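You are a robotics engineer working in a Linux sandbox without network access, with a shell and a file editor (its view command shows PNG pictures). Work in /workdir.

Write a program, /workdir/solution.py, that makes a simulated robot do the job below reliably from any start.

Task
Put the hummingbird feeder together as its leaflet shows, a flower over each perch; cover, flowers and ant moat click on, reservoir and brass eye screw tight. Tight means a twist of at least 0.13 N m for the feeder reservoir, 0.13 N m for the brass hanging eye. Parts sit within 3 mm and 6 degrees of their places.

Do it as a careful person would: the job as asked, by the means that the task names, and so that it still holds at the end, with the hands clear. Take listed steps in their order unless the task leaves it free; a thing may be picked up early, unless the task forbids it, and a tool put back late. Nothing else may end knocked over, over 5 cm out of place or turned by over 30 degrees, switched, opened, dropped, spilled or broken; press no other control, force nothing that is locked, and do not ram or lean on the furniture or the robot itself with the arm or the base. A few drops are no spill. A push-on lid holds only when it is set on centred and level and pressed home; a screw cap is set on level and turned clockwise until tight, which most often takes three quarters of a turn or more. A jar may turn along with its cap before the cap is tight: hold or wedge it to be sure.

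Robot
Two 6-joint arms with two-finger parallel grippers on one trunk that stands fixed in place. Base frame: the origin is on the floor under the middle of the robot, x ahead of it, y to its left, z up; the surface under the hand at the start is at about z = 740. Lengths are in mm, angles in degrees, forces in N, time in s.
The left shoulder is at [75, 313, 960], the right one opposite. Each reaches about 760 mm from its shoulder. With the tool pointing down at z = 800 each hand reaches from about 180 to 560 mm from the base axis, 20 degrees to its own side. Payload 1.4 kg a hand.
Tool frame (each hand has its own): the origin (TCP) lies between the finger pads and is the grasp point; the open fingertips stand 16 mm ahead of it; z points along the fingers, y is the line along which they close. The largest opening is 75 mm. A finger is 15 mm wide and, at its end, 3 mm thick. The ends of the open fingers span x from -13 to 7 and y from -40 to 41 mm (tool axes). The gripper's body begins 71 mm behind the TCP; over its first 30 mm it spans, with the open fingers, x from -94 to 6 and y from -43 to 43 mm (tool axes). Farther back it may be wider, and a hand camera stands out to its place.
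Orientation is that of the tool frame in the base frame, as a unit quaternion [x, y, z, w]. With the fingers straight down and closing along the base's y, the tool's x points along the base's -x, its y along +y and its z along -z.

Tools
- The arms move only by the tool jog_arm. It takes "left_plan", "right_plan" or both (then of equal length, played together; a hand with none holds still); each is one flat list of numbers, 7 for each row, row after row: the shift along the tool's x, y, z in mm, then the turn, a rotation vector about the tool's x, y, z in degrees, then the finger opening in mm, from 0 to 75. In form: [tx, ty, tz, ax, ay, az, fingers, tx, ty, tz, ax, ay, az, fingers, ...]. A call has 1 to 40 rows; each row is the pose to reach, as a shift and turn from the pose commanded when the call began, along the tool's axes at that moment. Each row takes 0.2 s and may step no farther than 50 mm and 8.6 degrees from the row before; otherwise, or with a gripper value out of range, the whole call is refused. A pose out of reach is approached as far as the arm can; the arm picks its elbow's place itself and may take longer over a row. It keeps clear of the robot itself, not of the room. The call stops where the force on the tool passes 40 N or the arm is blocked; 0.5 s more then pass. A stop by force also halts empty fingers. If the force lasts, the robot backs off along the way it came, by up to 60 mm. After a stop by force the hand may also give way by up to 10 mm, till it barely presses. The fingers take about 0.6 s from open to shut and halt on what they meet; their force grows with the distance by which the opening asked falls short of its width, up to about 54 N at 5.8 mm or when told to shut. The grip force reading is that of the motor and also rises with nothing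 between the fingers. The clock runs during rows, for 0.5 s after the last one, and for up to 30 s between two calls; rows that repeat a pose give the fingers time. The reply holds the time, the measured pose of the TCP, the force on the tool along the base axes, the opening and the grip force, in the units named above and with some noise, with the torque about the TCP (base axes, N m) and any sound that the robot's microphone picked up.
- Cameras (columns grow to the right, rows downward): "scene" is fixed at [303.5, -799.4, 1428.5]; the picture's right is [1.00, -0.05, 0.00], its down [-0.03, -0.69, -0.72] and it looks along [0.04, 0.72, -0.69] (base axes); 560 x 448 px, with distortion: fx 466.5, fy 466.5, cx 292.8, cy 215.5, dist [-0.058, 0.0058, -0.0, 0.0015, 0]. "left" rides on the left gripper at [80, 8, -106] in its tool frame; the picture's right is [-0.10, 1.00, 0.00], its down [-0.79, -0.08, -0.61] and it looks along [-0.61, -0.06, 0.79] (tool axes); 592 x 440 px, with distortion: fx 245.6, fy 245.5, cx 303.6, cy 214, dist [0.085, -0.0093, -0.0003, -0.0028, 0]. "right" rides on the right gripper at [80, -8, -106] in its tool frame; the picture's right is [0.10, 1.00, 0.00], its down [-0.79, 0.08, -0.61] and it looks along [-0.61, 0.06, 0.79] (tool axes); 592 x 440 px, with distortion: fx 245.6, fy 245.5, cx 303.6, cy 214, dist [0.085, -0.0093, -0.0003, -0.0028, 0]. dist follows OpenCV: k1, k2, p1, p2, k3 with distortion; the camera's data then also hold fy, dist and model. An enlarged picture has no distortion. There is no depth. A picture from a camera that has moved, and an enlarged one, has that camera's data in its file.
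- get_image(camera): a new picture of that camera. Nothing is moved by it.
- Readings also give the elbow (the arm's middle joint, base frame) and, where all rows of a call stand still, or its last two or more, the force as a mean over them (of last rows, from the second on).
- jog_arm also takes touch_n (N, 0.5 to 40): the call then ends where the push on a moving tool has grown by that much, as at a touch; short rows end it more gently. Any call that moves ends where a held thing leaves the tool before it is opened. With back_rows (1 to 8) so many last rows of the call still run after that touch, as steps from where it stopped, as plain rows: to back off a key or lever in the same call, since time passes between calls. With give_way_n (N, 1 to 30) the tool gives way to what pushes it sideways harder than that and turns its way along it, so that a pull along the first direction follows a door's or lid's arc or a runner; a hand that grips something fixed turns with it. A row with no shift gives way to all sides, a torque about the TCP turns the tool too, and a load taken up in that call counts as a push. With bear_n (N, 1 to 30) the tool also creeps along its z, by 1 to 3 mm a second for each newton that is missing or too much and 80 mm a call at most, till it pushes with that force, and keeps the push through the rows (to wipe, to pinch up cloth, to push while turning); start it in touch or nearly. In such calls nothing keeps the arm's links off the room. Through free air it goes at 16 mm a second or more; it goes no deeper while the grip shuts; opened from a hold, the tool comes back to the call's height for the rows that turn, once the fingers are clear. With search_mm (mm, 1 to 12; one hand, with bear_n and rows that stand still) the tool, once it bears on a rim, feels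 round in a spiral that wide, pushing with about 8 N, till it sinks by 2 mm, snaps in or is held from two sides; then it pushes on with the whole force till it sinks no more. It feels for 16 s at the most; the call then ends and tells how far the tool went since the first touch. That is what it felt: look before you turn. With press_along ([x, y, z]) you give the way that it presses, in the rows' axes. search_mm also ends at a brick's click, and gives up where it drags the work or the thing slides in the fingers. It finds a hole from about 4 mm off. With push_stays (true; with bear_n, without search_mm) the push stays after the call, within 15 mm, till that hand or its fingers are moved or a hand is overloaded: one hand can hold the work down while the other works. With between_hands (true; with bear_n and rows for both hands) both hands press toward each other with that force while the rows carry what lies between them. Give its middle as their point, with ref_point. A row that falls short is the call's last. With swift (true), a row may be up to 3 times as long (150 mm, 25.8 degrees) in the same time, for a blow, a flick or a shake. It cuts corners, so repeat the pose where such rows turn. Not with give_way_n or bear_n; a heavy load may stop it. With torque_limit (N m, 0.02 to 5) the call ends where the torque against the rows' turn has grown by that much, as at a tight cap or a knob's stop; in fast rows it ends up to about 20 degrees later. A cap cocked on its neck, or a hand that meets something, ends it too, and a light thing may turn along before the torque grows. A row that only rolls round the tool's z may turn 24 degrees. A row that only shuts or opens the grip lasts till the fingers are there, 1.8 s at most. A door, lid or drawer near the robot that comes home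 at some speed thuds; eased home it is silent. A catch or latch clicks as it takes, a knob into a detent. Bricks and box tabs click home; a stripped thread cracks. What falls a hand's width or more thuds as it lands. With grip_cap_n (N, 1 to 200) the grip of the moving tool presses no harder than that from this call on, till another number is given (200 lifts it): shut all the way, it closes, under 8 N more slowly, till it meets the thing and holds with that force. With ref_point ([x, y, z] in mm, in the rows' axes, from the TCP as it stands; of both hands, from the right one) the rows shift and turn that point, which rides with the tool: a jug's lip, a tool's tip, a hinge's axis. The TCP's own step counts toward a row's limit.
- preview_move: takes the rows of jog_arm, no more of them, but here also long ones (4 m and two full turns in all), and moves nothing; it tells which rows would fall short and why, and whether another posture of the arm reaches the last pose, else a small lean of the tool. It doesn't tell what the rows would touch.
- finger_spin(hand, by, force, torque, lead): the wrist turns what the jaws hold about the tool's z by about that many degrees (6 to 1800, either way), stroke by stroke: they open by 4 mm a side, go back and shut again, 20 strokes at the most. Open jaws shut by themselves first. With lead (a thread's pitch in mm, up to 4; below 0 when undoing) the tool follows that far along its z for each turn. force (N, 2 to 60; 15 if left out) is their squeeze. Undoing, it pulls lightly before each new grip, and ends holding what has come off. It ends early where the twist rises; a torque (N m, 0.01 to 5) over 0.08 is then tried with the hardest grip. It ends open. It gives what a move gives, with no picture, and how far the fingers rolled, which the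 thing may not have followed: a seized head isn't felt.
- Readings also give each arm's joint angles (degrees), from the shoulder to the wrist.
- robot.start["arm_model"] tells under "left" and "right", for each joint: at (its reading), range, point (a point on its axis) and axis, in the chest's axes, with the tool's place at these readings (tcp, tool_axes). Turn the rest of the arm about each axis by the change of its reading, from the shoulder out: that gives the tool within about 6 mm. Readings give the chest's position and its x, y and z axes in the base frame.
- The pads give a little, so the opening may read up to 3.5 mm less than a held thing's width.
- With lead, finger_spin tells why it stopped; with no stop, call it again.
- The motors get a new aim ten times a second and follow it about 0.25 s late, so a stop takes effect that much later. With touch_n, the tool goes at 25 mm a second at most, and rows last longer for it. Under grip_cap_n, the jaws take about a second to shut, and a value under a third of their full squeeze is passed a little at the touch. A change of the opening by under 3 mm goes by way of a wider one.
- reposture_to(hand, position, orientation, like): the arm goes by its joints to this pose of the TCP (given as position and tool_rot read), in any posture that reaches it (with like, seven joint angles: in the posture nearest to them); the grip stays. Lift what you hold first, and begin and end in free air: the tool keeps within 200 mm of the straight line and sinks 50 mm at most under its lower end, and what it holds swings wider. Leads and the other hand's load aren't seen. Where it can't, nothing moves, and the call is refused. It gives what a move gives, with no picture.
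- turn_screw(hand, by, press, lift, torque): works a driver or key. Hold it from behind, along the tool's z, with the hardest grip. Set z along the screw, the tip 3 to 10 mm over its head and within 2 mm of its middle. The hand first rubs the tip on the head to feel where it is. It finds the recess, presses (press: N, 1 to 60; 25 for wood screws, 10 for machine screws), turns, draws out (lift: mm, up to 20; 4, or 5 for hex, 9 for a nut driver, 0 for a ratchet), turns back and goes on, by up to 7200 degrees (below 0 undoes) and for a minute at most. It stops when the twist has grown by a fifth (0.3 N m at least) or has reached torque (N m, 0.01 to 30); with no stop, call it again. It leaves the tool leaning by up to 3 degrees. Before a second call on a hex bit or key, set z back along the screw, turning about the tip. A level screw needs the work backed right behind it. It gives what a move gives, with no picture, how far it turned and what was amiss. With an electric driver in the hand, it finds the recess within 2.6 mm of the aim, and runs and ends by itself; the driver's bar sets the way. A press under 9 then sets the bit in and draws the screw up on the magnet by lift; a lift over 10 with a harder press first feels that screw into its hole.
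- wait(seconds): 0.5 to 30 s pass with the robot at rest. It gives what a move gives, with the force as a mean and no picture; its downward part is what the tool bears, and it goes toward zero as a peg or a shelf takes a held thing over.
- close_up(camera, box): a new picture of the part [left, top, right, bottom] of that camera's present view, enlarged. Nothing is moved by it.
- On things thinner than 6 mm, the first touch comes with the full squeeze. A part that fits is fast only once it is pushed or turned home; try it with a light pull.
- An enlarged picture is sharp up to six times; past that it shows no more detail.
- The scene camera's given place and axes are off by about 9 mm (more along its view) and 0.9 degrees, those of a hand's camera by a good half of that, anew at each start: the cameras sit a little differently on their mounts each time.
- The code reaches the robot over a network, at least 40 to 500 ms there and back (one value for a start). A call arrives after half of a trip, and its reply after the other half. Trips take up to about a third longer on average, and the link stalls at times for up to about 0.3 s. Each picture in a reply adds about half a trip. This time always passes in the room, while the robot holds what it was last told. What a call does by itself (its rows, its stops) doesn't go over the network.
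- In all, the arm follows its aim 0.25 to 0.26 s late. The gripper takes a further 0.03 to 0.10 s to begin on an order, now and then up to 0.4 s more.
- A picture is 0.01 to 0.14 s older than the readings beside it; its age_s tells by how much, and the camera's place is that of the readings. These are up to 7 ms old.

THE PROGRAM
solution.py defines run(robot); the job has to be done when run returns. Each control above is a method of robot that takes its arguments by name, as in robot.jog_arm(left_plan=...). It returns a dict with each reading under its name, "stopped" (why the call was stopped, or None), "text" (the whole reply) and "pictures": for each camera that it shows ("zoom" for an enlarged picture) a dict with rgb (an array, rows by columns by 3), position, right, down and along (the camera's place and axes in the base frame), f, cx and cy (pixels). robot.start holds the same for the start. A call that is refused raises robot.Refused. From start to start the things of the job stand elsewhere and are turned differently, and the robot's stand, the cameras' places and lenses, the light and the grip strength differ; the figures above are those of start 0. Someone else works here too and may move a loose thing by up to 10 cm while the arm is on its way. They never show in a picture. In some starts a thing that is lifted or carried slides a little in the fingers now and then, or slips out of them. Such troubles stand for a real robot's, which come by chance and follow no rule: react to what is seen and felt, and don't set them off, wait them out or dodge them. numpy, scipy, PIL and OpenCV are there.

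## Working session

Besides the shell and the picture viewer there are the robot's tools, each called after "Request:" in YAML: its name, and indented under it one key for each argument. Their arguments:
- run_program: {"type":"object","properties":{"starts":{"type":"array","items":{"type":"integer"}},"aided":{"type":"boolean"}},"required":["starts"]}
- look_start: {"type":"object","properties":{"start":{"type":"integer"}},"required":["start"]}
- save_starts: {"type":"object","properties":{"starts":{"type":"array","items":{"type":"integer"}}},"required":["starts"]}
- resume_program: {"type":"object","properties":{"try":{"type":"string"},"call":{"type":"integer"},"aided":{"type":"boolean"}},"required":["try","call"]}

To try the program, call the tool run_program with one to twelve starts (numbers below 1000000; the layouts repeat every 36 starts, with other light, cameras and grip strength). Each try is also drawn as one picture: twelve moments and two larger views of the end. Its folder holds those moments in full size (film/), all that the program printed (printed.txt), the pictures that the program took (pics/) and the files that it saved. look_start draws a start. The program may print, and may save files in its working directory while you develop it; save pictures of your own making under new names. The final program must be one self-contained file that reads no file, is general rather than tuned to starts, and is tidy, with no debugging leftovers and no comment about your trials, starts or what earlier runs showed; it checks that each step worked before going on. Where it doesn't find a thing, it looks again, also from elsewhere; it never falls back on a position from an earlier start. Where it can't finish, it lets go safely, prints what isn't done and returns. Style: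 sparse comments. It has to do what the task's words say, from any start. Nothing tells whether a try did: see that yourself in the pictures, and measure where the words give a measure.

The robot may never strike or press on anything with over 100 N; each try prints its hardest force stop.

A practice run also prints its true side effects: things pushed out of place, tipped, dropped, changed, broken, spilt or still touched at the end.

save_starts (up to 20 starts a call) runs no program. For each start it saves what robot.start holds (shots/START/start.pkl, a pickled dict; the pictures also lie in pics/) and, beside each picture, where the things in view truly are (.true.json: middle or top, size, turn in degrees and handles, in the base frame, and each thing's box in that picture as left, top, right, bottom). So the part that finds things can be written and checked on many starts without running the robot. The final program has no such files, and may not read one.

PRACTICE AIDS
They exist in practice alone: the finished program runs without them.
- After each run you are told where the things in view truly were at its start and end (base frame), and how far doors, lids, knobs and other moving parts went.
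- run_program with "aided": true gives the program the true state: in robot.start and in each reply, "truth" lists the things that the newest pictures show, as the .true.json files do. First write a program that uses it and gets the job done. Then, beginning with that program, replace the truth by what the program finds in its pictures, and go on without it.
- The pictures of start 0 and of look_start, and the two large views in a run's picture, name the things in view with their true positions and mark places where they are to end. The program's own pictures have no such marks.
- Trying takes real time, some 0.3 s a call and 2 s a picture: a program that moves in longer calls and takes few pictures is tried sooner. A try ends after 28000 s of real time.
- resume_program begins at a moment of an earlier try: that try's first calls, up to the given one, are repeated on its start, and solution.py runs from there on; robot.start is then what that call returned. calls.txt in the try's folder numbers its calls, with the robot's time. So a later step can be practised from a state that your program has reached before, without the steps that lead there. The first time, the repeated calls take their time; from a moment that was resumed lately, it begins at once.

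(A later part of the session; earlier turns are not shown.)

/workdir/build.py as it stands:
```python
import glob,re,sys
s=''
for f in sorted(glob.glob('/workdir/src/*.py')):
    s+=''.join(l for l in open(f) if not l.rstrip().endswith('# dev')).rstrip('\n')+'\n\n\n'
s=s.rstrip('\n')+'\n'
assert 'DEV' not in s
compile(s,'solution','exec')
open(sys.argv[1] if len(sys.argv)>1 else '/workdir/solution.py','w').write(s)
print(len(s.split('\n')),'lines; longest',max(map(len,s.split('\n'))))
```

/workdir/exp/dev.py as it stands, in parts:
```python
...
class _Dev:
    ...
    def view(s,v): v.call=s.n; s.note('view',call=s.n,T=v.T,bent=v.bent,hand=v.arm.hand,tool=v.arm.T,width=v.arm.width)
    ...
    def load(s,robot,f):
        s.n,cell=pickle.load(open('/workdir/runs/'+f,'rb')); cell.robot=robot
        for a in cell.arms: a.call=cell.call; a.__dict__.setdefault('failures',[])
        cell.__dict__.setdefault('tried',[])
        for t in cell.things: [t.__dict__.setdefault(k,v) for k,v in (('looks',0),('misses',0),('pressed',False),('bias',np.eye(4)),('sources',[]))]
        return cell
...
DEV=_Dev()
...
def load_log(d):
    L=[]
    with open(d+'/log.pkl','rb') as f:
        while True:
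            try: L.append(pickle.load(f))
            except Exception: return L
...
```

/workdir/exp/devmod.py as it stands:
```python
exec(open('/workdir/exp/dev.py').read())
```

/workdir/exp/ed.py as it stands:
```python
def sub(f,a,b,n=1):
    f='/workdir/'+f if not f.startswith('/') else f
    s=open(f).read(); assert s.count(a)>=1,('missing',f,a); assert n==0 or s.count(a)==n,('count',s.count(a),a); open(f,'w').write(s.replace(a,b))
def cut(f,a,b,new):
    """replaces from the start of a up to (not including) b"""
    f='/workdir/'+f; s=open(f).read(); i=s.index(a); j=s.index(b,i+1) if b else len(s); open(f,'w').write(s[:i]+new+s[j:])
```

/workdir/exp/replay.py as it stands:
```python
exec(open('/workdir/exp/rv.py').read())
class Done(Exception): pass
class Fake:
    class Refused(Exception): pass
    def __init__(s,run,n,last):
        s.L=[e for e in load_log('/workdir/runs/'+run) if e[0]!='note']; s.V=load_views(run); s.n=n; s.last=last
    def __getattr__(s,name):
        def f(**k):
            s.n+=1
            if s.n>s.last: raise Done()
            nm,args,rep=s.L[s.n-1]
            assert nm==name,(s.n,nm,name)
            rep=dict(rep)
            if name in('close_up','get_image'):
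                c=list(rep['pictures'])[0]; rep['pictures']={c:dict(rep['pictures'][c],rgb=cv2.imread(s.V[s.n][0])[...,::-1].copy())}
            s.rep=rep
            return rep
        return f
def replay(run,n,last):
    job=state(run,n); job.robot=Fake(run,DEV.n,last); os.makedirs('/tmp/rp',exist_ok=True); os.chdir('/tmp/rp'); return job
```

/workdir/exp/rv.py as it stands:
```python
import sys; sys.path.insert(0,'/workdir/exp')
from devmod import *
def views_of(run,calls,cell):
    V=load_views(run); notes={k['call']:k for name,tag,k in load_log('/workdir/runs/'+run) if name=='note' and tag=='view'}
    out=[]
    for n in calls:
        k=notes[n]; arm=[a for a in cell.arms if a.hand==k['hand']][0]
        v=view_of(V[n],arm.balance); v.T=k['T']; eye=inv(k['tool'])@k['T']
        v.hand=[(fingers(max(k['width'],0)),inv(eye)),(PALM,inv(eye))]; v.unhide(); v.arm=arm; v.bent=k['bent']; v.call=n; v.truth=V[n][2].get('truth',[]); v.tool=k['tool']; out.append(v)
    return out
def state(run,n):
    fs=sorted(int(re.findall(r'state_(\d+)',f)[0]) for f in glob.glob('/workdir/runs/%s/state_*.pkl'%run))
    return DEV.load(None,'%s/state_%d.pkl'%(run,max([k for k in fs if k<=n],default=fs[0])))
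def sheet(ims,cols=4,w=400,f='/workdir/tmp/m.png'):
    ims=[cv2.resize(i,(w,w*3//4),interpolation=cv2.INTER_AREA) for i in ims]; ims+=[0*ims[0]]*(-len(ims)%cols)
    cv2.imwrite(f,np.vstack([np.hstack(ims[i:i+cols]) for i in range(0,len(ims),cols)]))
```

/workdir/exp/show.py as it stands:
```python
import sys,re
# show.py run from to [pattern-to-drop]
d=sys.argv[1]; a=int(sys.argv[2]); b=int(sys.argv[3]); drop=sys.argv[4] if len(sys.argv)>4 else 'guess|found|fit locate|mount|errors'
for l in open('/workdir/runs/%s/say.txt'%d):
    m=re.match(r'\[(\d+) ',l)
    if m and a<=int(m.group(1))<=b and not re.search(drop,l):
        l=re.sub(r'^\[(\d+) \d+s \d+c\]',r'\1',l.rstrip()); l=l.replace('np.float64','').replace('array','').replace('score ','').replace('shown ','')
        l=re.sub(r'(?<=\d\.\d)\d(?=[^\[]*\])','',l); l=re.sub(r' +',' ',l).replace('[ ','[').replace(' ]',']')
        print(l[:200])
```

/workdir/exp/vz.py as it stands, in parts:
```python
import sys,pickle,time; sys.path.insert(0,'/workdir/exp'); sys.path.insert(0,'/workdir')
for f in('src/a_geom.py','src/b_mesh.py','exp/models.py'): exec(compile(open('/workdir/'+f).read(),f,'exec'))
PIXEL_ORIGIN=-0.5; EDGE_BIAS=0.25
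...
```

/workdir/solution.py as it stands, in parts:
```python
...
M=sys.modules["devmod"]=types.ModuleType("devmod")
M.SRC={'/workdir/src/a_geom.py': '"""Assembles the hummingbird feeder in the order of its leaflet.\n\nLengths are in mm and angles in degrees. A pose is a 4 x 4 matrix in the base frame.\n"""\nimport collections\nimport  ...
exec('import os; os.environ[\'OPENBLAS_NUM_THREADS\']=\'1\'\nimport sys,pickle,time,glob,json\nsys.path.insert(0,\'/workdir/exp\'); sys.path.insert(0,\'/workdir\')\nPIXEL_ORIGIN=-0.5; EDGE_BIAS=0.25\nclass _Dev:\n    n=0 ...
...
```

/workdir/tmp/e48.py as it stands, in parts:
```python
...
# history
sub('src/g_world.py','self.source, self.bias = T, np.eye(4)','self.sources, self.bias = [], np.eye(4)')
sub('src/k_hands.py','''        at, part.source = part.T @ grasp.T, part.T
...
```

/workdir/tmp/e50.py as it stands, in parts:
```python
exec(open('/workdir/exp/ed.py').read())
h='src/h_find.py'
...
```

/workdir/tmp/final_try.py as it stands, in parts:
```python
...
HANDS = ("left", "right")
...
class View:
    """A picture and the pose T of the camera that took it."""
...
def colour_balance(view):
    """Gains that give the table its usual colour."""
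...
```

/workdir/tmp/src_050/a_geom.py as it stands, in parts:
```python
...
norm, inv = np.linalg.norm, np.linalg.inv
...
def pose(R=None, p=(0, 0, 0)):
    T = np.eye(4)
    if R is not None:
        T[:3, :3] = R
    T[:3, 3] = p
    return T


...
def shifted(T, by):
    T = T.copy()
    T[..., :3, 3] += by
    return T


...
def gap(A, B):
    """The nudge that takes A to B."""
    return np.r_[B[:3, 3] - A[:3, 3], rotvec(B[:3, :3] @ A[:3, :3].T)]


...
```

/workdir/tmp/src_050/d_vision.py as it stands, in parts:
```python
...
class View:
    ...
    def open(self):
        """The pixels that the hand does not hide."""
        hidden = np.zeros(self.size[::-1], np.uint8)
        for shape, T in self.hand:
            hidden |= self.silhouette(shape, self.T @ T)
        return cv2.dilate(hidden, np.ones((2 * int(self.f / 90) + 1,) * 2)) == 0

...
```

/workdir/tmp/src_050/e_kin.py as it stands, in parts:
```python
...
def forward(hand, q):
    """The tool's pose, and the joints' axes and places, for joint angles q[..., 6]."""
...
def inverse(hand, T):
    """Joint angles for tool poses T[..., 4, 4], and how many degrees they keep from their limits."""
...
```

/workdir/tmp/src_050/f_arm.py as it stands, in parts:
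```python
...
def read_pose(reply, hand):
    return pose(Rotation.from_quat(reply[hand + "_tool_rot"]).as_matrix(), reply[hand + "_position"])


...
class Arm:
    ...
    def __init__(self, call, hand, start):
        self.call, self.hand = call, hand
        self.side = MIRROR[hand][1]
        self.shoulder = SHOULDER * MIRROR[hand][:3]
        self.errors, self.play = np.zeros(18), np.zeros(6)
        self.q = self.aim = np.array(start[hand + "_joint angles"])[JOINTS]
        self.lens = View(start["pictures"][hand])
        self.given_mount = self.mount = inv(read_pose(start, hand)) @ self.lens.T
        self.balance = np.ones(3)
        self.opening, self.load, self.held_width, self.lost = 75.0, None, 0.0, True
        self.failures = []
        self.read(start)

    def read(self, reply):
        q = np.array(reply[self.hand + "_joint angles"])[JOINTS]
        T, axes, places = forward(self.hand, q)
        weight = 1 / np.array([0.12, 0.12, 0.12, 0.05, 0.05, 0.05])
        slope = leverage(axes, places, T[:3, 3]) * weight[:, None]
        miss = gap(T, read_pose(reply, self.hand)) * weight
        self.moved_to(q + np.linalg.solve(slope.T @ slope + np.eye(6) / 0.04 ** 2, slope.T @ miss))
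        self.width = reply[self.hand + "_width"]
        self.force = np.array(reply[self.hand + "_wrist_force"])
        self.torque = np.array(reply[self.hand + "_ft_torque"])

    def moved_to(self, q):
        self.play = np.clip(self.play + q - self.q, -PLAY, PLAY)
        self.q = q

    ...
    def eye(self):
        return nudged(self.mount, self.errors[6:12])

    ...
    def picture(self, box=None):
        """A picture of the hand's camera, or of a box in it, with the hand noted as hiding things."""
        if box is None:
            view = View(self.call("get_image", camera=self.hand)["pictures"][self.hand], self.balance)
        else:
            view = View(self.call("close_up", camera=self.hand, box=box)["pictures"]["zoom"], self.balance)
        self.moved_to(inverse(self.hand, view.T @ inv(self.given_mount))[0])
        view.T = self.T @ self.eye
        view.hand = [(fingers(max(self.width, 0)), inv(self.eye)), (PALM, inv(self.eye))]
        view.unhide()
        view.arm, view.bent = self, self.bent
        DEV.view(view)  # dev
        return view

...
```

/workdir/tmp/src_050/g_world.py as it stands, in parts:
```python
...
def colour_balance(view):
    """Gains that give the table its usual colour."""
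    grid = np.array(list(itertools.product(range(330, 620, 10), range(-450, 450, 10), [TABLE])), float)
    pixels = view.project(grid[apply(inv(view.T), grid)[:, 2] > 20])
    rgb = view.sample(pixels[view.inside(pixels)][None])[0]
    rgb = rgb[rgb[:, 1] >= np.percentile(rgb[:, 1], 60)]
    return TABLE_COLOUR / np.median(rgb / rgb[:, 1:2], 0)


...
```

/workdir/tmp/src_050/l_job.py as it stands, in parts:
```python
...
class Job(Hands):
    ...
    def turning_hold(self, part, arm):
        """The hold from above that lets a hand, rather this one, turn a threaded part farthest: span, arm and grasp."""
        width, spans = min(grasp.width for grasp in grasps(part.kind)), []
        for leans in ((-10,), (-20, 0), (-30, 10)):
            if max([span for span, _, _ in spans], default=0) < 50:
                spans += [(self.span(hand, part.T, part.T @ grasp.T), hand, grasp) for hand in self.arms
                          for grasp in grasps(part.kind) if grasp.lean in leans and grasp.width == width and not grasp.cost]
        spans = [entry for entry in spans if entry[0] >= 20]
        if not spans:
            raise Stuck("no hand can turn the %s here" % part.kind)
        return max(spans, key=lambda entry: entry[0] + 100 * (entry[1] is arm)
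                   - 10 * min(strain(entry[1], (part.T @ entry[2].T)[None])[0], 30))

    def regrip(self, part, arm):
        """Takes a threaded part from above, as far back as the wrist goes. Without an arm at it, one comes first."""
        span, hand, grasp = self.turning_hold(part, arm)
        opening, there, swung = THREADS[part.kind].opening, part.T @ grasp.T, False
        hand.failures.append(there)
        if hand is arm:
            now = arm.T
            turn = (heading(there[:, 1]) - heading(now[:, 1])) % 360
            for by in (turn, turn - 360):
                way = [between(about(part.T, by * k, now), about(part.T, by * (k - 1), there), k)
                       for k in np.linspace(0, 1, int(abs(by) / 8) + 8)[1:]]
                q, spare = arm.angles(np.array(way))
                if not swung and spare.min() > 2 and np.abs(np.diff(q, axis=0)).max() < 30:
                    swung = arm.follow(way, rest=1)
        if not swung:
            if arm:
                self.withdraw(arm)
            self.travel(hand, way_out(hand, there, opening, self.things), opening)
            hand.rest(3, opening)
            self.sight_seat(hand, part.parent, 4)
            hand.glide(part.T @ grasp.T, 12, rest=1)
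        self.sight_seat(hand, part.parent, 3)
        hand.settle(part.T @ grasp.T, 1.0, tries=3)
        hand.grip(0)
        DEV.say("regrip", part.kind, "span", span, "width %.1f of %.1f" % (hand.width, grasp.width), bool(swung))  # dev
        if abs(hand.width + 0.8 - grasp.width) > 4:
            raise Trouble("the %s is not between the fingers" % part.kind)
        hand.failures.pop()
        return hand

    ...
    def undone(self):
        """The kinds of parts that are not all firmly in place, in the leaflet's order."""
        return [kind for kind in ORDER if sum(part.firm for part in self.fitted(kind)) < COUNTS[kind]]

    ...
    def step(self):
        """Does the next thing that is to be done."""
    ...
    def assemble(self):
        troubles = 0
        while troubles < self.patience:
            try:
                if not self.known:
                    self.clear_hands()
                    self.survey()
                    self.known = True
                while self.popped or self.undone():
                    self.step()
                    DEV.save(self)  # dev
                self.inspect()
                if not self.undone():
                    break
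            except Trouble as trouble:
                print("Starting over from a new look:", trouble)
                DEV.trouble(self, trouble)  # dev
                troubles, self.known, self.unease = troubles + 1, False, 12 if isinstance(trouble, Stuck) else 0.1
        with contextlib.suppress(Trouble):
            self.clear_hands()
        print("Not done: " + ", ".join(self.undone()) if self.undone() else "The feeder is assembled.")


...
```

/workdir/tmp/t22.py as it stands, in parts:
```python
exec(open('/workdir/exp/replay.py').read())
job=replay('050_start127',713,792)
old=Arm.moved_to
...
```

```bash
cd /workdir && cat > tmp/t24.py <<'E'
exec(open('/workdir/exp/rv.py').read())
R=[];O=[];E0=[]
for d in sorted(glob.glob('/workdir/runs/050_*')):
    run=os.path.basename(d)
    job=state(run,100)
    L=[e for e in load_log(d) if e[0]!='note']
    for arm in job.arms:
        last=None; x=np.zeros(6); P=2*np.eye(6); rows=[]
        for name,k,r in L:
            if 'left_position' in r: last=r
            elif k.get('camera')==arm.hand and last:
                p=list(r['pictures'].values())[0]
                C=pose(np.array([p['right'],p['down'],p['along']]).T,p['position'])
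                T=C@inv(arm.given_mount); S=np.hstack([np.eye(3),T[:3,:3]]); raw=(T-read_pose(last,arm.hand))[:3,3]
                miss=raw-S@x
                K=P@S.T@inv(S@P@S.T+(0.1+miss@miss/4)*np.eye(3)); x=x+K@miss; P=P-K@S@P
                rows.append((S,S@x)); R.append(norm(raw-S@x)); O.append(norm(raw))
        e=[norm(S@x-u) for S,u in rows]; E0.append((max(e[:20]),max(e[20:] or [0])))
print('old',np.percentile(O,[50,90,97,99,100]).round(2),'new',np.percentile(R,[50,90,97,99,100]).round(2)); print(np.round(E0,1).T)
E
python3 tmp/t24.py 2>&1 | cut -c1-220; sed -n 230,260p src/f_arm.py
```

```text
old [0.83 2.06 2.78 3.05 3.65] new [0.25 0.44 0.59 0.82 3.07]
[[0.3 0.3 0.4 0.4 0.3 0.5 0.2 0.5 0.3 0.4 0.5 0.4 0.3 0.4 0.4 0.4 0.3 0.4 0.2 0.3 0.3 0.4 0.3 0.3]
 [0.1 0.2 0.2 0.1 0.2 0.1 0.1 0.1 0.2 0.2 0.2 0.2 0.1 0.2 0.2 0.2 0.1 0.1 0.1 0.1 0.2 0.2 0.1 0.1]]
        view.unhide()
        view.arm, view.bent = self, self.bent
        DEV.view(view)  # dev
        return view

    def close_up(self, points, spare=6.0):
        """An enlarged picture that takes in these points and spare mm around them."""
        self.lens.T = self.T @ self.eye
        pixels = self.lens.project(points)
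        spare = spare * self.lens.f / norm(np.mean(points, 0) - self.lens.T[:3, 3])
        low = np.clip(pixels.min(0) - spare, 0, self.lens.size)
        high = np.clip(pixels.max(0) + spare, 0, self.lens.size)
        size = np.minimum(max((high - low).max(), 130), self.lens.size)
        low = np.clip((low + high - size) / 2, 0, self.lens.size - size)
        return self.picture([int(x) for x in (*low, *(low + size))])
```

```bash
cd /workdir && cat > tmp/e.py <<'E'
exec(open('/workdir/exp/ed.py').read())
sub('src/f_arm.py','''        self.balance = np.ones(3)
''','''        self.offsets, self.doubt = np.zeros(6), 2 * np.eye(6)
        self.balance = np.ones(3)
''')
sub('src/f_arm.py','''        miss = gap(T, read_pose(reply, self.hand)) * weight
''','''        self.reading = read_pose(reply, self.hand)
        miss = gap(T, self.reading) * weight
''')
sub('src/f_arm.py','''    def moved_to(self, q):
''','''    def read_view(self, view):
        """Takes the camera's place as a reading, less its steady offsets from those along the base's and the tool's axes."""
        T = view.T @ inv(self.given_mount)
        slope = np.hstack([np.eye(3), T[:3, :3]])
        miss = (T - self.reading)[:3, 3] - slope @ self.offsets
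        gain = self.doubt @ slope.T @ inv(slope @ self.doubt @ slope.T + (0.1 + miss @ miss / 4) * np.eye(3))
        self.offsets, self.doubt = self.offsets + gain @ miss, self.doubt - gain @ slope @ self.doubt
        self.moved_to(inverse(self.hand, shifted(T, -slope @ self.offsets))[0])

    def moved_to(self, q):
''')
sub('src/f_arm.py','''        self.moved_to(inverse(self.hand, view.T @ inv(self.given_mount))[0])
''','''        self.read_view(view)
''')
sub('src/g_world.py','''    rgb = rgb[rgb[:, 1] >= np.percentile(rgb[:, 1], 60)]
''','''    rgb = rgb[rgb.max(1) <= max(245, np.percentile(rgb.max(1), 5))]
    rgb = rgb[rgb[:, 1] >= np.percentile(rgb[:, 1], 75)]
''')
sub('src/g_world.py','"""Gains that give the table its usual colour."""','"""Gains that give the table, where it is bright but not overexposed, its usual colour."""')
E
python3 tmp/e.py && grep -n "^def inv\|^inv\|import" src/a_geom.py | head -20; sed -n 274,287p src/j_cell.py; grep -n "def sample" -A8 src/d_vision.py; grep -n "class View" -A22 src/d_vision.py; cat devbuild.py; cat tmp/w50.py
```

```text
5:import collections
6:import contextlib
7:import functools
8:import itertools
9:import re
11:import cv2
12:import numpy as np
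13:from scipy import ndimage
14:from scipy.spatial import ConvexHull
15:from scipy.spatial.transform import Rotation
    def survey(self):
        """Finds everything anew."""
        if self.surveys == 0:
            for arm in self.arms:
                arm.balance = colour_balance(arm.lens)
                self.park(arm)
        if self.table is None:
            self.stays = []
            for arm in self.arms:
                arm.errors = np.zeros(18)
        views, earlier = self.tour(), [part for part in self.loose(*ORDER) if part.examined]
        self.find_loose(views, ["reservoir"], Table(views), earlier)
        arm = self.find_base(views)
        if self.table is None:
101:    def sample(self, pixels):
102-        u = np.asarray(pixels, np.float32)
103-        return cv2.remap(self.rgb, u[..., 0], u[..., 1], cv2.INTER_LINEAR, borderMode=cv2.BORDER_REPLICATE)
104-
105-    def lookup(self, points, *layers):
106-        """The values of pixel maps at a grid of points; 0 outside the picture."""
107-        P = apply(inv(self.T), points.reshape(-1, 3))
108-        u = np.where(P[:, 2:] > 0.4 * norm(P, axis=1)[:, None], self.pixels(P), -9)
109-        u = u.astype(np.float32).reshape(*points.shape[:2], 2)
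46:class View:
47-    """A picture and the pose T of the camera that took it."""
48-
49-    def __init__(self, picture, balance=1.0):
50-        self.rgb = cv2.GaussianBlur(picture["rgb"].astype(np.float32), (0, 0), 0.7) * np.float32(balance)
51-        self.glare = picture["rgb"].max(2) > 248
52-        self.size = np.array(self.rgb.shape[1::-1])
53-        self.f = picture["f"]
54-        self.scale = np.array([self.f, picture.get("fy", self.f)])
55-        self.centre = np.array([picture["cx"], picture["cy"]]) + PIXEL_ORIGIN
56-        self.dist = np.array(picture.get("dist", np.zeros(5)), float)
57-        axes = np.array([picture["right"], picture["down"], picture["along"]], float).T
58-        self.T = pose(Rotation.from_matrix(axes).as_matrix(), picture["position"])
59-        self.screens, self.hand = [], []
60-
61-    @functools.cached_property
62-    def open(self):
63-        """The pixels that the hand does not hide."""
64-        hidden = np.zeros(self.size[::-1], np.uint8)
65-        for shape, T in self.hand:
66-            hidden |= self.silhouette(shape, self.T @ T)
67-        return cv2.dilate(hidden, np.ones((2 * int(self.f / 90) + 1,) * 2)) == 0
68-
import glob,sys
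src={f:open(f).read() for f in sorted(glob.glob('/workdir/src/*.py'))}
dev=open('/workdir/exp/dev.py').read().replace("for _f in sorted(glob.glob('/workdir/src/*.py')): exec(compile(open(_f).read(),_f,'exec'))","for _f,_s in SRC.items(): exec(compile(_s,_f,'exec'))")
assert 'SRC.items' in dev
open('/workdir/solution.py','w').write('import sys,types\nM=sys.modules["devmod"]=types.ModuleType("devmod")\nM.SRC=%r\nexec(%r,M.__dict__)\nfrom devmod import *\n'%(src,dev)+open(sys.argv[1]).read())

Job.patience=10
@guarded
def run(robot): Job(robot).assemble()
```

```bash
cd /workdir && cat > tmp/t25.py <<'E'
exec(open('/workdir/exp/rv.py').read())
from PIL import Image
B=[];N=[]
for d in sorted(glob.glob('/workdir/runs/0[45]*')):
    for h in HANDS:
        f=d+'/pics/000_%s.png'%h
        if not os.path.exists(f): continue
        p=json.load(open(f[:-4]+'.json')); p['rgb']=np.array(Image.open(f).convert('RGB'))
        try: B.append(colour_balance(View(p))); N.append(d[-8:]+h)
        except Exception as e: print(d,e,list(p)); raise
B=np.array(B); print(len(B),B.min(0),B.max(0),B.std(0)); print([(n,b.round(2)) for n,b in zip(N,B) if '112' in n])
E
python3 tmp/t25.py 2>&1 | tail -5 | cut -c1-300; python3 build.py tmp/final_try.py; sed -n 1,420p tmp/final_try.py
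```

```text
48 [0.96 1.   0.88] [1.1  1.   1.05] [0.03 0.   0.04]
[('start112left', array([1.  , 1.  , 0.98])), ('start112right', array([1.02, 1.  , 0.95]))]
2707 lines; longest 130
"""Assembles the hummingbird feeder in the order of its leaflet.

Lengths are in mm and angles in degrees. A pose is a 4 x 4 matrix in the base frame.
"""
import collections
import contextlib
import functools
import itertools
import re

import cv2
import numpy as np
from scipy import ndimage
from scipy.spatial import ConvexHull
from scipy.spatial.transform import Rotation

TABLE = 740.0
UP = np.array([0.0, 0.0, 1.0])
DOWN = np.diag([-1.0, 1.0, -1.0])
HANDS = ("left", "right")
norm, inv = np.linalg.norm, np.linalg.inv


# ---------------------------------------------------------------- poses

def rot(vector):
    return cv2.Rodrigues(np.radians(np.asarray(vector, float)))[0]


def rot_x(angle):
    return rot([angle, 0, 0])


def rot_y(angle):
    return rot([0, angle, 0])


def rot_z(angle):
    return rot([0, 0, angle])


def rotvec(R):
    return Rotation.from_matrix(R).as_rotvec(degrees=True)


def pose(R=None, p=(0, 0, 0)):
    T = np.eye(4)
    if R is not None:
        T[:3, :3] = R
    T[:3, 3] = p
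    return T


def apply(T, points):
    return np.asarray(points, float) @ T[:3, :3].T + T[:3, 3]


def shifted(T, by):
    T = T.copy()
    T[..., :3, 3] += by
    return T


def raised(T, by):
    return shifted(T, UP * by)


def nudged(T, d):
    """T shifted by d[:3] and turned about its own origin by d[3:]."""
    return pose(rot(d[3:]) @ T[:3, :3], T[:3, 3] + d[:3])


def gap(A, B):
    """The nudge that takes A to B."""
    return np.r_[B[:3, 3] - A[:3, 3], rotvec(B[:3, :3] @ A[:3, :3].T)]


def unit(v):
    return v / (norm(v, axis=-1, keepdims=True) + 1e-12)


def wrap(angle, period=360.0):
    return (angle + period / 2) % period - period / 2


def heading(v):
    return np.degrees(np.arctan2(v[1], v[0]))


def angle_between(a, b):
    return np.degrees(np.arccos(np.clip(unit(a) @ unit(b), -1, 1)))


def swing(a, b):
    """The shortest rotation that takes direction a to direction b."""
    return rot(unit(np.cross(a, b)) * angle_between(a, b))


def levelled(T):
    return pose(swing(T[:3, 2], UP) @ T[:3, :3], T[:3, 3])


# ---------------------------------------------------------------- shapes

def lathe(profile, n=48, lobes=0):
    """A solid of revolution from (radius, height[, lobe depth]) points, listed outside upward."""
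    a = np.arange(n) * 2 * np.pi / n
    V, F = [], []
    for point in profile:
        r = max(point[0], 0.01) + (point[2] * np.cos(lobes * a) if len(point) > 2 else 0)
        V.append(np.c_[r * np.cos(a), r * np.sin(a), np.full(n, point[1])])
    i, j = np.arange(n), (np.arange(n) + 1) % n
    for k in range(0, n * (len(profile) - 1), n):
        F += [np.c_[k + i, k + j, k + n + j], np.c_[k + i, k + n + j, k + n + i]]
    return np.vstack(V), np.vstack(F)


def hull(points):
    V = np.asarray(points, float)
    shell = ConvexHull(V)
    F = shell.simplices.copy()
    flip = np.sum(np.cross(V[F[:, 1]] - V[F[:, 0]], V[F[:, 2]] - V[F[:, 0]]) * shell.equations[:, :3], 1) < 0
    F[flip] = F[flip, ::-1]
    return V, F


def box(xs, ys, zs, r=0.0):
    """A box whose edges are rounded with radius r."""
    signs = np.array(list(itertools.product((-1, 1), repeat=3)), float)
    span = np.array([xs, ys, zs], float)
    core = span.mean(1) + signs * ((span[:, 1] - span[:, 0]) / 2 - r)
    if r == 0:
        return core, hull(signs)[1]
    octant = unit(np.array([d for d in itertools.product((0, 1, 2), repeat=3) if max(d) == 2], float) + 0.02)
    bulge = signs[:, None] * octant
    return (core[:, None] + r * bulge).reshape(-1, 3), hull((signs[:, None] + 0.3 * bulge).reshape(-1, 3))[1]


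def arc(r, z, radius, start, end, n=4):
    return [(r + radius * np.cos(a), z + radius * np.sin(a)) for a in np.radians(np.linspace(start, end, n))]


def circle(r, z, x=0.0, n=32):
    a = np.arange(n) * 2 * np.pi / n
    return np.c_[x + r * np.cos(a), r * np.sin(a), np.full(n, z)]


def placed(piece, T):
    return apply(T, piece[0]), piece[1]


class Shape:
    """Triangles with their edges, and closed lines that are drawn on them."""

    def __init__(self, colour, pieces, lines=(), creases=True):
        self.colour, self.pieces, self.lines = colour, pieces, lines
        starts = np.cumsum([0] + [len(v) for v, _ in pieces])
        V = np.vstack([v for v, _ in pieces])
        self.F = F = np.vstack([f + s for (_, f), s in zip(pieces, starts)])
        self.N = unit(np.cross(V[F[:, 1]] - V[F[:, 0]], V[F[:, 2]] - V[F[:, 0]]))
        halves = np.sort(np.vstack([F[:, [0, 1]], F[:, [1, 2]], F[:, [2, 0]]]), 1)
        order = np.lexsort(halves.T)
        halves, face = halves[order], order % len(F)
        twin = np.flatnonzero((halves[1:] == halves[:-1]).all(1))
        self.E, self.sides = halves[twin], np.c_[face[twin], face[twin + 1]]
        self.sharp = np.sum(self.N[self.sides[:, 0]] * self.N[self.sides[:, 1]], 1) < 0.75
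        self.creases = creases
        self.L = np.zeros((0, 2), int)
        for line in lines:
            i = len(V) + np.arange(len(line))
            V, self.L = np.vstack([V, line]), np.vstack([self.L, np.c_[i, np.roll(i, -1)]])
        self.V = V
        self.shell = V[ConvexHull(V).vertices]
        self.middle = (V.min(0) + V.max(0)) / 2
        self.radius = norm(V - self.middle, axis=1).max()

    def screen(self, T):
        """Per facing triangle, the map from a point in the camera's frame to its three weights."""
        A, B, C = apply(T, self.V)[self.F].transpose(1, 0, 2)
        M = np.stack([np.cross(B, C), np.cross(C, A), np.cross(A, B)])
        det = np.sum(A * M[0], 1)
        facing = det < -1e-6
        return (M[:, facing] / det[facing, None]).astype(np.float32)

    def edges(self, T, spacing):
        """Points on the edges that may show from a camera at the origin, with their directions."""
        V, N = apply(T, self.V), self.N @ T[:3, :3].T
        facing = -np.sum(N * unit(V[self.F[:, 0]]), 1)[self.sides]
        front = facing > 0
        rim = front[:, 0] != front[:, 1]
        pick = np.flatnonzero(rim | (self.sharp & front[:, 0] & self.creases))
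        E = np.vstack([self.E[pick], self.L])
        a, b = V[E[:, 0]], V[E[:, 1]]
        across = unit(np.cross(a, b))
        outward = N[self.sides[pick, np.argmin(facing[pick], 1)]] + 0.1 * N[self.sides[pick]].sum(1)
        smooth = np.flatnonzero(~self.sharp[pick])
        across[:len(pick)] *= np.sign(np.sum(across[:len(pick)] * outward, 1))[:, None]
        across[smooth] = unit(N[self.sides[pick[smooth]]].sum(1))
        length = np.r_[0, np.cumsum(norm(unit(b) - unit(a), axis=1))]
        at = np.arange(spacing / 2, length[-1], spacing)
        k = np.searchsorted(length, at) - 1
        t = ((at - length[k]) / (length[k + 1] - length[k]))[:, None]
        grazing = self.sharp & (front & (facing < 0.3)).any(1)
        kinds = np.vstack([np.c_[rim, grazing, rim & False][pick], np.tile([False, False, True], (len(self.L), 1))])
        return a[k] * (1 - t) + b[k] * t, across[k], kinds[k].T, (E[k], t)


def covered(screen, points, margin=None):
    """Which points lie behind a screen's triangles; with no margin, anywhere on a ray through them."""
    p = points.astype(np.float32)
    a, b, c = (p @ m.T for m in screen)
    hit = (a >= 0) & (b >= 0) & (c >= 0)
    if margin is not None:
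        hit &= a + b + c > (1 + margin / norm(p, axis=1))[:, None]
    return hit.any(1)


def joined(members):
    """One shape from (shape, pose) pairs of one colour."""
    return Shape(members[0][0].colour, [placed(piece, T) for shape, T in members for piece in shape.pieces],
                 [apply(T, line) for shape, T in members for line in shape.lines])


# ---------------------------------------------------------------- the parts

QUARTERS = [pose(rot_z(a)) for a in (0, 90, 180, 270)]


def square(x, half, z):
    return [(x - half, -half, z), (x + half, -half, z), (x + half, half, z), (x - half, half, z)]


SHAPES = {
    "base": Shape("red", [lathe([(0, 0), (59, 0), (59, 28), (55.8, 28)] + arc(53.8, 5, 2, 0, -90) + [(0, 3)], 72)]
                  + [placed(box((57.5, 79.5), (-10.5, 10.5), (0, 16.5)), T) for T in QUARTERS],
                  [apply(T, square(69, 4.5, 16.5)) for T in QUARTERS]),
    "cover": Shape("red", [lathe([(7.9, 0), (55, 0), (55, 7.2), (59.5, 7.2), (59.5, 10.3), (57, 12.5), (21, 12.5),
                                  (21, 33), (15.4, 33), (15.4, 14.9), (7.9, 14.9), (7.9, 0)], 72)],
                   [apply(T, circle(5, 12.5, 41, 20)) for T in QUARTERS]),
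    "perch": Shape("green", [box((-6.9, 6.9), (-6.9, 6.9), (0, 13.8), 1.4), box((-4.05, 4.05), (-4.05, 4.05), (-11.5, 2), 0.8),
                             box((0, 35), (-2.85, 2.85), (3, 8.7), 1.2),
                             placed(lathe(arc(0, -12, 3, -90, 0) + arc(0, 12, 3, 0, 90), 12), pose(rot_x(90), (35, 0, 5.8)))],
                   creases=False),
    "flower": Shape("yellow", [lathe([(0, 0), (3.5, 0), (4.5, 1), (4.5, 9), (9, 9), (10.5, 12.5, 0.4), (11.3, 15.3, 2),
                                      (13, 20.9, 1.6), (12.9, 21, 1.6), (2, 16.9), (0, 16.9)], 48, 6)],
                    [circle(2, 17.2, n=12)]),
    "gasket": Shape("black", [lathe([(8, 0), (14.5, 0), (14.5, 5.6), (8, 5.6), (8, 0)])]),
    "reservoir": Shape("clear", [lathe([(0, 0), (14.2, 0), (14.2, 19.3), (27.7, 39.2)] + arc(22.1, 109.1, 5.6, 0, 90)
                                       + [(8, 114.7), (8, 124), (0, 124)])],
                       [circle(28, z, n=48) for z in (53.8, 73.5, 93.3)]),
    "moat": Shape("red", [lathe([(0, 0), (16, 0), (16, 12), (23.1, 12), (26.5, 34), (23.4, 34), (20.5, 14), (7, 14),
                                 (7, 34), (3, 34), (3, 41), (2, 42), (0, 42)])]),
    "eye": Shape("brass", [lathe([(0, 0), (8.85, 0), (8.85, 10), (4, 13), (0, 13)], 32),
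                           placed(lathe(arc(11.8, 0, 2.35, -180, 180, 11), 32), pose(rot_x(90), (0, 0, 26)))]),
}


def fingers(width, length=5):
    """The two fingers in the tool's frame."""
    levels = ((16, 3.9, -6.4, 0, 0, 1.5, 1.7), (12.9, 7, -9.8, 0, 0, 1.8, 2), (-14.1, 7.3, -32, 0.2, 0.6, 6.4, 6.5),
              (-37.7, 7.4, -57.9, 2.5, 3.5, 16, 18), (-62, 7.4, -100, 3, 3.5, 27, 27))
    V = np.array([(x, width / 2 + y, z) for z, front, back, a, b, c, d in levels[:length]
                  for x, y in ((front, a), (front, c), (back, d), (back, b))])
    F = [(0, 1, 2), (0, 2, 3)]
    for k, i in itertools.product(range(0, len(V) - 4, 4), range(4)):
        j = (i + 1) % 4
        F += [(k + i, k + 4 + j, k + j), (k + i, k + 4 + i, k + 4 + j)]
    F = np.array(F)
    return Shape("dark", [(V, F), (V * (1, -1, 1), F[:, ::-1])], creases=False)


PALM = Shape("dark", [box((-100, 9), (-62, 62), (-100, -60))])


class Tube:
    def __init__(self, outer, low, high, inner=None):
        self.radii = (-outer if inner is None else inner, outer)
        self.span = np.array([self.radii, (low, high)], float)

    def distance(self, p):
        return distance_to_span(np.stack([np.hypot(p[..., 0], p[..., 1]), p[..., 2]], -1), self.span)


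class Block:
    def __init__(self, xs, ys, zs, R=np.eye(3)):
        self.span, self.R = np.array([xs, ys, zs], float), R

    def distance(self, p):
        return distance_to_span(p @ self.R, self.span)


def distance_to_span(p, span):
    d = np.maximum(span[:, 0] - p, p - span[:, 1])
    return norm(np.maximum(d, 0), axis=-1) + np.minimum(d.max(-1), 0)


SOLIDS = {
    "base": [Tube(59, 0, 28, 55.8), Tube(59, 0, 3)]
            + [Block((57, 79.5), (-10.5, 10.5), (0, 16.5), T[:3, :3]) for T in QUARTERS],
    "cover": [Tube(59.5, 0, 12.5), Tube(21, 0, 33, 15.4)],
    "perch": [Block((-7, 7), (-7, 7), (0, 14)), Block((-4, 4), (-4, 4), (-12, 0)),
              Block((0, 35), (-3, 3), (3, 9)), Block((32, 38), (-15, 15), (3, 9))],
    "flower": [Tube(4.5, 0, 9), Tube(11, 9, 15), Tube(14, 15, 21)],
    "gasket": [Tube(14.5, 0, 5.6)],
    "reservoir": [Tube(14.2, 0, 20), Tube(21, 20, 30), Tube(28, 30, 115), Tube(8, 115, 124)],
    "moat": [Tube(16, 0, 12), Tube(26.5, 12, 34), Tube(3, 34, 42)],
    "eye": [Tube(9, 0, 12), Block((-10, 10), (-2.4, 2.4), (12, 17)), Block((-14.2, 14.2), (-2.4, 2.4), (17, 40.2))],
    "board": [Block((-125, 125), (-75, 75), (0, 14)), Block((-123, 123), (-61, 61), (0, 19))],
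    "stand": [Tube(36, 0, 17)],
    "robot": [Block((-300, 156), (-432, 432), (76, 138))]
             + [Block((-20, 150), (y - 80, y + 80), (100, 300)) for y in (-300, 300)],
    "leaflet": [Block((-4, 200), (-212, 212), (0, 330), rot_y(36))],
}
EXTENTS = {kind: max(norm(np.abs(solid.span).max(1)) for solid in solids) for kind, solids in SOLIDS.items()}
COUNTS = {"base": 1, "cover": 1, "perch": 4, "flower": 4, "gasket": 1, "reservoir": 1, "moat": 1, "eye": 1}
# The turn about its own axis after which a part looks the same; 0 for any turn.
SYMMETRY = {"base": 90, "cover": 90, "perch": 360, "flower": 60, "gasket": 0, "reservoir": 0, "moat": 0, "eye": 180}
ORDER = ("cover", "perch", "flower", "gasket", "reservoir", "moat", "eye")
# The steps in which a part may be turned on its seat.
TURN_STEPS = {"cover": 90, "perch": 360, "flower": 20, "gasket": 15, "reservoir": 15, "moat": 15, "eye": 10}
# Screwing tends to drag the cover clockwise, so it goes on turned this far the other way.
COVER_LEAD = 1.5
# What each part goes on, and where.
SEATS = {
    "cover": ("base", [pose(rot_z(COVER_LEAD), (0, 0, 21.2))]),
    "perch": ("base", [T @ pose(p=(69, 0, 16.5)) for T in QUARTERS]),
    "flower": ("cover", [T @ pose(p=(41, 0, 3.3)) for T in QUARTERS]),
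    "gasket": ("cover", [pose(p=(0, 0, 14))]),
    "reservoir": ("cover", [pose(p=(0, 0, 20))]),
    "moat": ("reservoir", [pose(p=(0, 0, 115))]),
    "eye": ("moat", [pose(p=(0, 0, 34))]),
}
# How far above its seat a part meets the rim of its hole.
ENTRY = {"cover": 6.8, "perch": 11.5, "flower": 9, "gasket": 19, "reservoir": 13, "moat": 9, "eye": 8}


def nearest_turn(kind, T, like):
    """Of the poses in which a part looks as it does at T, the one nearest to another."""
    R = T[:3, :3].T @ like[:3, :3]
    turn = np.degrees(np.arctan2(R[1, 0] - R[0, 1], R[0, 0] + R[1, 1]))
    return T @ pose(rot_z(turn - (wrap(turn, SYMMETRY[kind]) if SYMMETRY[kind] else 0)))


# ---------------------------------------------------------------- pictures

# Pixel centres lie at whole numbers, and a coloured edge is found this many pixels inside the true one.
PIXEL_ORIGIN, EDGE_BIAS = -0.5, 0.25
TABLE_COLOUR = np.array([1.14, 1.0, 0.74])
# For each colour: a mix of red, green and blue that the table lacks, and its least share of the brightness.
KEYS = {
    "red": ((1.0, -1.55, 0.55), 0.22),
    "green": ((-1.0, 1.55, -0.55), 0.22),
    "yellow": ((0.0, 0.62, -1.0), 0.2),
    "brass": ((0.0, 0.62, -1.0), 0.18),
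    "clear": ((-0.65, 0.0, 1.0), 0.045),
    "black": ((-0.33, -0.34, -0.33), 0.0),
    "dark": ((-0.6, -0.4, 0.0), 0.0),
}
# The range of log(blue / green), and the most of log(red / green).
BLUENESS = {"paper": (-0.23, 0.2, 0.3), "table": (-0.46, -0.23, 0.3), "wood": (-0.9, -0.47, 0.55)}


def soft(x):
    return np.clip(0.5 + 0.5 * x, 0, 1)


def strength(rgb, colour):
    return rgb @ np.float32(KEYS[colour][0]) / (rgb.mean(-1) + 4)


def likeness(rgb, colour):
    """How much the pixels look like a colour, from 0 to 1."""
    r, g, b = rgb[..., 0], rgb[..., 1], rgb[..., 2]
    bright = (r + g + b) / 3 + 4
    if colour in BLUENESS:
        blue, red = np.log((b + 1) / (g + 1)), np.log((r + 1) / (g + 1))
        low, high, reddest = BLUENESS[colour]
        return soft(np.minimum(np.minimum(blue - low, high - blue), reddest - red) / 0.04) * (bright > 55)
    if colour == "black":
        return soft(np.log(72 / bright) / 1.2) * soft((0.5 - np.abs(np.log((r + 3) / (g + 3)) - 0.25)) / 0.15)
    if colour == "dark":
        return soft(np.log(85 / bright) / 0.7)
    p = soft((strength(rgb, colour) - KEYS[colour][1]) / (0.06 if colour == "clear" else 0.09))
    if colour in ("yellow", "brass"):
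        p = p * soft((2.3 - r / (g + 2)) / 0.2) * soft((r / (g + 2) - 0.85) / 0.1)
    return p


class View:
    """A picture and the pose T of the camera that took it."""

    def __init__(self, picture, balance=1.0):
        self.rgb = cv2.GaussianBlur(picture["rgb"].astype(np.float32), (0, 0), 0.7) * np.float32(balance)
        self.glare = picture["rgb"].max(2) > 248
        self.size = np.array(self.rgb.shape[1::-1])
        self.f = picture["f"]
        self.scale = np.array([self.f, picture.get("fy", self.f)])
        self.centre = np.array([picture["cx"], picture["cy"]]) + PIXEL_ORIGIN
        self.dist = np.array(picture.get("dist", np.zeros(5)), float)
        axes = np.array([picture["right"], picture["down"], picture["along"]], float).T
        self.T = pose(Rotation.from_matrix(axes).as_matrix(), picture["position"])
        self.screens, self.hand = [], []

    def open(self):
        """The pixels that the hand does not hide."""
        hidden = np.zeros(self.size[::-1], np.uint8)
        for shape, T in self.hand:
            hidden |= self.silhouette(shape, self.T @ T)
        return cv2.dilate(hidden, np.ones((2 * int(self.f / 90) + 1,) * 2)) == 0

    def hide(self, shape, T, spare):
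        """Notes a shape that may hide others, give or take spare mm."""
        self.screens.append((shape.screen(inv(self.T) @ T), spare))

    def unhide(self):
        """Forgets all that may hide things but the hand."""
        self.screens = [(shape.screen(T), spare) for (shape, T), spare in zip(self.hand, (0.8, 2.0))]

    def pixels(self, points):
```

```bash
cd /workdir && cat > tmp/e.py <<'E'
exec(open('/workdir/exp/ed.py').read())
sub('src/l_job.py','''            except Trouble as trouble:
                print("Starting''','''            except (Trouble, LookupError, ValueError) as trouble:
                print("Starting''')
sub('src/l_job.py','''        print("Not done: " + ", ".join(self.undone()) if self.undone() else "The feeder is assembled.")
''','''        undone = self.undone() + ["last check"] * (troubles == self.patience)
        print("Not done: " + ", ".join(undone) if undone else "The feeder is assembled.")
''')
E
python3 tmp/e.py; python3 build.py && python3 - <<'E'
import ast,re,collections
s=open('/workdir/solution.py').read()
t=ast.parse(s)
names=[n.name for n in ast.walk(t) if isinstance(n,(ast.FunctionDef,ast.ClassDef))]+[x.id for n in t.body if isinstance(n,ast.Assign) for tg in n.targets for x in ast.walk(tg) if isinstance(x,ast.Name)]
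c=collections.Counter(re.findall(r'\w+',s))
print('unused',[n for n in names if c[n]<2])
for f in ast.walk(t):
    if isinstance(f,ast.FunctionDef):
        st={x.id for x in ast.walk(f) if isinstance(x,ast.Name) and isinstance(x.ctx,ast.Store)}|{a.arg for a in f.args.args}
        ld={x.id for x in ast.walk(f) if isinstance(x,ast.Name) and isinstance(x.ctx,ast.Load)}
        u=st-ld-{'_','self'}
        if u: print(f.name,u)
at={x.attr for x in ast.walk(t) if isinstance(x,ast.Attribute) and isinstance(x.ctx,ast.Store)}-{x.attr for x in ast.walk(t) if isinstance(x,ast.Attribute) and isinstance(x.ctx,ast.Load)}
print('attrs',at)
print([l for l in s.split('\n') if 'print(' in l or 'open(' in l])
E
grep -n "#" solution.py | grep -v -- "-----" | cut -c1-170; cd /tmp && time python3 -c "import sys; sys.path.insert(0,'/workdir'); import solution"
```

```text
2708 lines; longest 130
unused ['run']
__init__ {'edge', 'along'}
regrip {'span'}
attrs {'torque'}
['    def open(self):', '                print("Starting over from a new look:", trouble)', '        print("Not done: " + ", ".join(undone) if undone else "The feeder is assembled.")']
316:# The turn about its own axis after which a part looks the same; 0 for any turn.
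319:# The steps in which a part may be turned on its seat.
321:# Screwing tends to drag the cover clockwise, so it goes on turned this far the other way.
323:# What each part goes on, and where.
333:# How far above its seat a part meets the rim of its hole.
346:# Pixel centres lie at whole numbers, and a coloured edge is found this many pixels inside the true one.
349:# For each colour: a mix of red, green and blue that the table lacks, and its least share of the brightness.
359:# The range of log(blue / green), and the most of log(red / green).
484:        # A wall seen at a glancing angle mirrors the table, so the colour may end at either of its edges.
579:# The left arm; the right one is its mirror image. Per joint: the step to it, its axis and its sense.
645:# Per joint, in degrees: how far it trails its command, its least step, its play and its sag per N m.
651:# Spread of what differs from start to start: joint offsets, camera mount, shoulder mount.
1011:# How each part may lie on the table, and how it may be propped up: then with the height of its origin.
1022:# How a part may be let go so that it falls into one of those rests.
1299:# The balls (x, y, z, radius) of the hand that come nearest to the robot's trunk.
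1475:# Where the pads meet a part, its width there, the depths in the fingers, a cost, and the least and the most lean.
1479:# What a grasp costs that is only good for moving a part, and what it costs to set a part down on its way.
1734:# The places of the tool from which an arm surveys its half of the table: x, y and lean.
2084:# By how much a part may turn about its own axis as the fingers close on it.
2287:# How deep a part must sink to have found its hole, the push that it may need for that, and those that take it home.
2290:# A thread's pitch, its whole turn, the push and the twist that tighten it, and the opening between strokes.
2293:# Where a fingertip may press a part home: radius and height.
real	0m0.520s
user	0m0.639s
sys	0m0.058s
```

```bash
cd /workdir && grep -n "edge, along\|edge\b.*along" src/*.py | cut -c1-220; grep -n "class Table" -A48 src/h_find.py
```

```text
src/d_vision.py:127:        P, across, (rim, grazing, line), (edge, along) = shape.edges(C, spacing / view.f)
src/d_vision.py:140:        self.edge, self.along = edge[keep], along[keep]  # dev
251:class Table:
252-    """The table top as the views show it, and the things on it that are not parts."""
253-
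254-    def __init__(self, views):
255-        def mosaic(colour, height):
256-            layers = np.array([view.lookup(MAP + UP * height, likeness(view.rgb, colour) * view.open, view.open)
257-                               for view in views])
258-            return layers[:, 0].max(0), layers[:, 0].sum(0) / (layers[:, 1].sum(0) + 0.05)
259-
260-        free = cv2.morphologyEx(np.uint8(mosaic("table", 0)[0] > 0.6), cv2.MORPH_OPEN, np.ones((5, 5)))
261-        _, labels, stats, _ = cv2.connectedComponentsWithStats(free)
262-        if len(stats) < 2:
263-            raise Trouble("the table is not in view")
264-        self.edges = ConvexHull(MAP[labels == 1 + np.argmax(stats[1:, cv2.CC_STAT_AREA])][:, :2]).equations
265-        top = self.margin(MAP) > 0
266-        wood = mosaic("wood", 14)[1] * top
267-        board = best_place(wood, lambda x, y: np.maximum(np.abs(x) - 125, np.abs(y) - 75), range(0, 180, 2))
268-        wood = wood * (Thing("board", board).distance(MAP + UP) > 12)
269-        stand = best_place(wood, lambda x, y: np.hypot(x, y) - 36, [0])
270-        leaflet = best_place(mosaic("paper", 0)[1] * (MAP[..., 0] > 500),
271-                             lambda x, y: np.where(x < 30, np.maximum(-x, np.abs(y) - 212), 99), range(-24, 25, 2))
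272-        self.things = [Thing("board", board), Thing("stand", stand), Thing("leaflet", leaflet)]
273-        DEV.maps = free, wood  # dev
274-
275-    def margin(self, points):
276-        return -(points[..., :2] @ self.edges[:, :2].T + self.edges[:, 2]).max(-1)
277-
278-
279-def best_place(layer, distance, yaws):
280-    """The pose at which a figure, given by the distance from its outline, best matches a map."""
281-    grid, best = np.stack(np.mgrid[-60:61, -60:61], -1) * MAP_STEP, (-np.inf, None)
282-    for yaw in yaws:
283-        d = distance(*np.moveaxis(grid @ rot_z(yaw)[:2, :2], -1, 0))
284-        kernel = np.clip(-d / 2, -1, 1) * (d < 20) * np.where(d < -20, 0.3, 1)
285-        score = cv2.filter2D(np.float32(layer - 0.35), -1, np.float32(kernel))
286-        at = np.unravel_index(np.argmax(score), score.shape)
287-        best = max(best, (score[at], yaw, at))
288-    return pose(rot_z(best[1]), MAP[best[2]])
289-
290-
```

```bash
cd /workdir && grep -n "\.edges(" src/*.py | cut -c1-200; grep -n "\.edge\b\|\.along\b\|\.edges(" exp/dev.py; cat > tmp/e.py <<'E'
exec(open('/workdir/exp/ed.py').read())
sub('src/d_vision.py','P, across, (rim, grazing, line), (edge, along) = shape','P, across, (rim, grazing, line) = shape')
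sub('src/d_vision.py','        self.edge, self.along = edge[keep], along[keep]  # dev\n','')
sub('src/b_mesh.py','kinds[k].T, (E[k], t)','kinds[k].T')
sub('src/f_arm.py','''_ft_torque"])
''','''_ft_torque"])  # dev
''')
sub('src/l_job.py','span, hand, grasp = self.turning_hold(part, arm)','hand, grasp = self.turning_hold(part, arm)')
sub('src/l_job.py','"span", span, ','')
sub('src/l_job.py','farthest: span, arm and grasp.','farthest: the arm and the grasp.')
sub('src/l_job.py','(part.T @ entry[2].T)[None])[0], 30))\n','(part.T @ entry[2].T)[None])[0], 30))[1:]\n')
E
python3 tmp/e.py; grep -n "turning_hold" src/*.py; python3 build.py
cat > tmp/t26.py <<'E'
exec(open('/workdir/exp/replay.py').read())
for n,last in((713,760),(1960,2042)):
    job=replay('050_start127',n,last)
    for a in job.arms: a.offsets,a.doubt=np.zeros(6),1e-6*np.eye(6); a.reading=forward(a.hand,a.q)[0]
    DEV.say=lambda *a:None
    try: job.step(); print('step done',DEV.n)
    except Done: print('ok',DEV.n)
E
python3 tmp/t26.py 2>&1 | tail -5
```

```text
src/d_vision.py:127:        P, across, (rim, grazing, line), (edge, along) = shape.edges(C, spacing / view.f)
src/l_job.py:249:    def turning_hold(self, part, arm):
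src/l_job.py:264:        hand, grasp = self.turning_hold(part, arm)
2707 lines; longest 130
    reply = self.call("jog_arm", **{self.hand + "_plan": plan}, **options)
  File "/workdir/src/j_cell.py", line 26, in call
    reply = getattr(self.robot, name)(**arguments)
  File "<string>", line 12, in f
AssertionError: (2040, 'close_up', 'jog_arm')
```

```bash
cd /workdir && python3 tmp/t26.py 2>&1 | grep -v "^    " | cut -c1-150; python3 exp/show.py 050_start127 2030 2043 | cut -c1-160; cp -r src tmp/src_051
```

```text
ok 760
Traceback (most recent call last):
  File "/workdir/tmp/t26.py", line 6, in <module>
  File "/workdir/src/l_job.py", line 386, in step
  File "/workdir/src/l_job.py", line 182, in fit_part
  File "/workdir/src/l_job.py", line 346, in tighten
  File "/workdir/src/l_job.py", line 299, in stroke
  File "/workdir/src/f_arm.py", line 164, in follow
  File "/workdir/src/f_arm.py", line 141, in steer
  File "/workdir/src/j_cell.py", line 26, in call
  File "<string>", line 12, in f
AssertionError: (2040, 'close_up', 'jog_arm')
2031 fit base 0.94 0.39 [-0.8 1.1 -0.1 0.1 0.1 -0.3]
2033 regrip reservoir span 210 width 54.9 of 56.0 True
2036 stroke reservoir 75 of [129] True [0.3 0.7 3.6] [-0.1 -0.1 -0.1]
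2038 stroke reservoir 1 of [130] True [-0.8 -1.2 4.] [-0.0 -0.1 -0.0]
2040 fit base 0.95 0.38 [1.0 -1.5 -0.5 -0.1 -0.2 0.0]
2041 turned 744 True
2042 ===== moat
```

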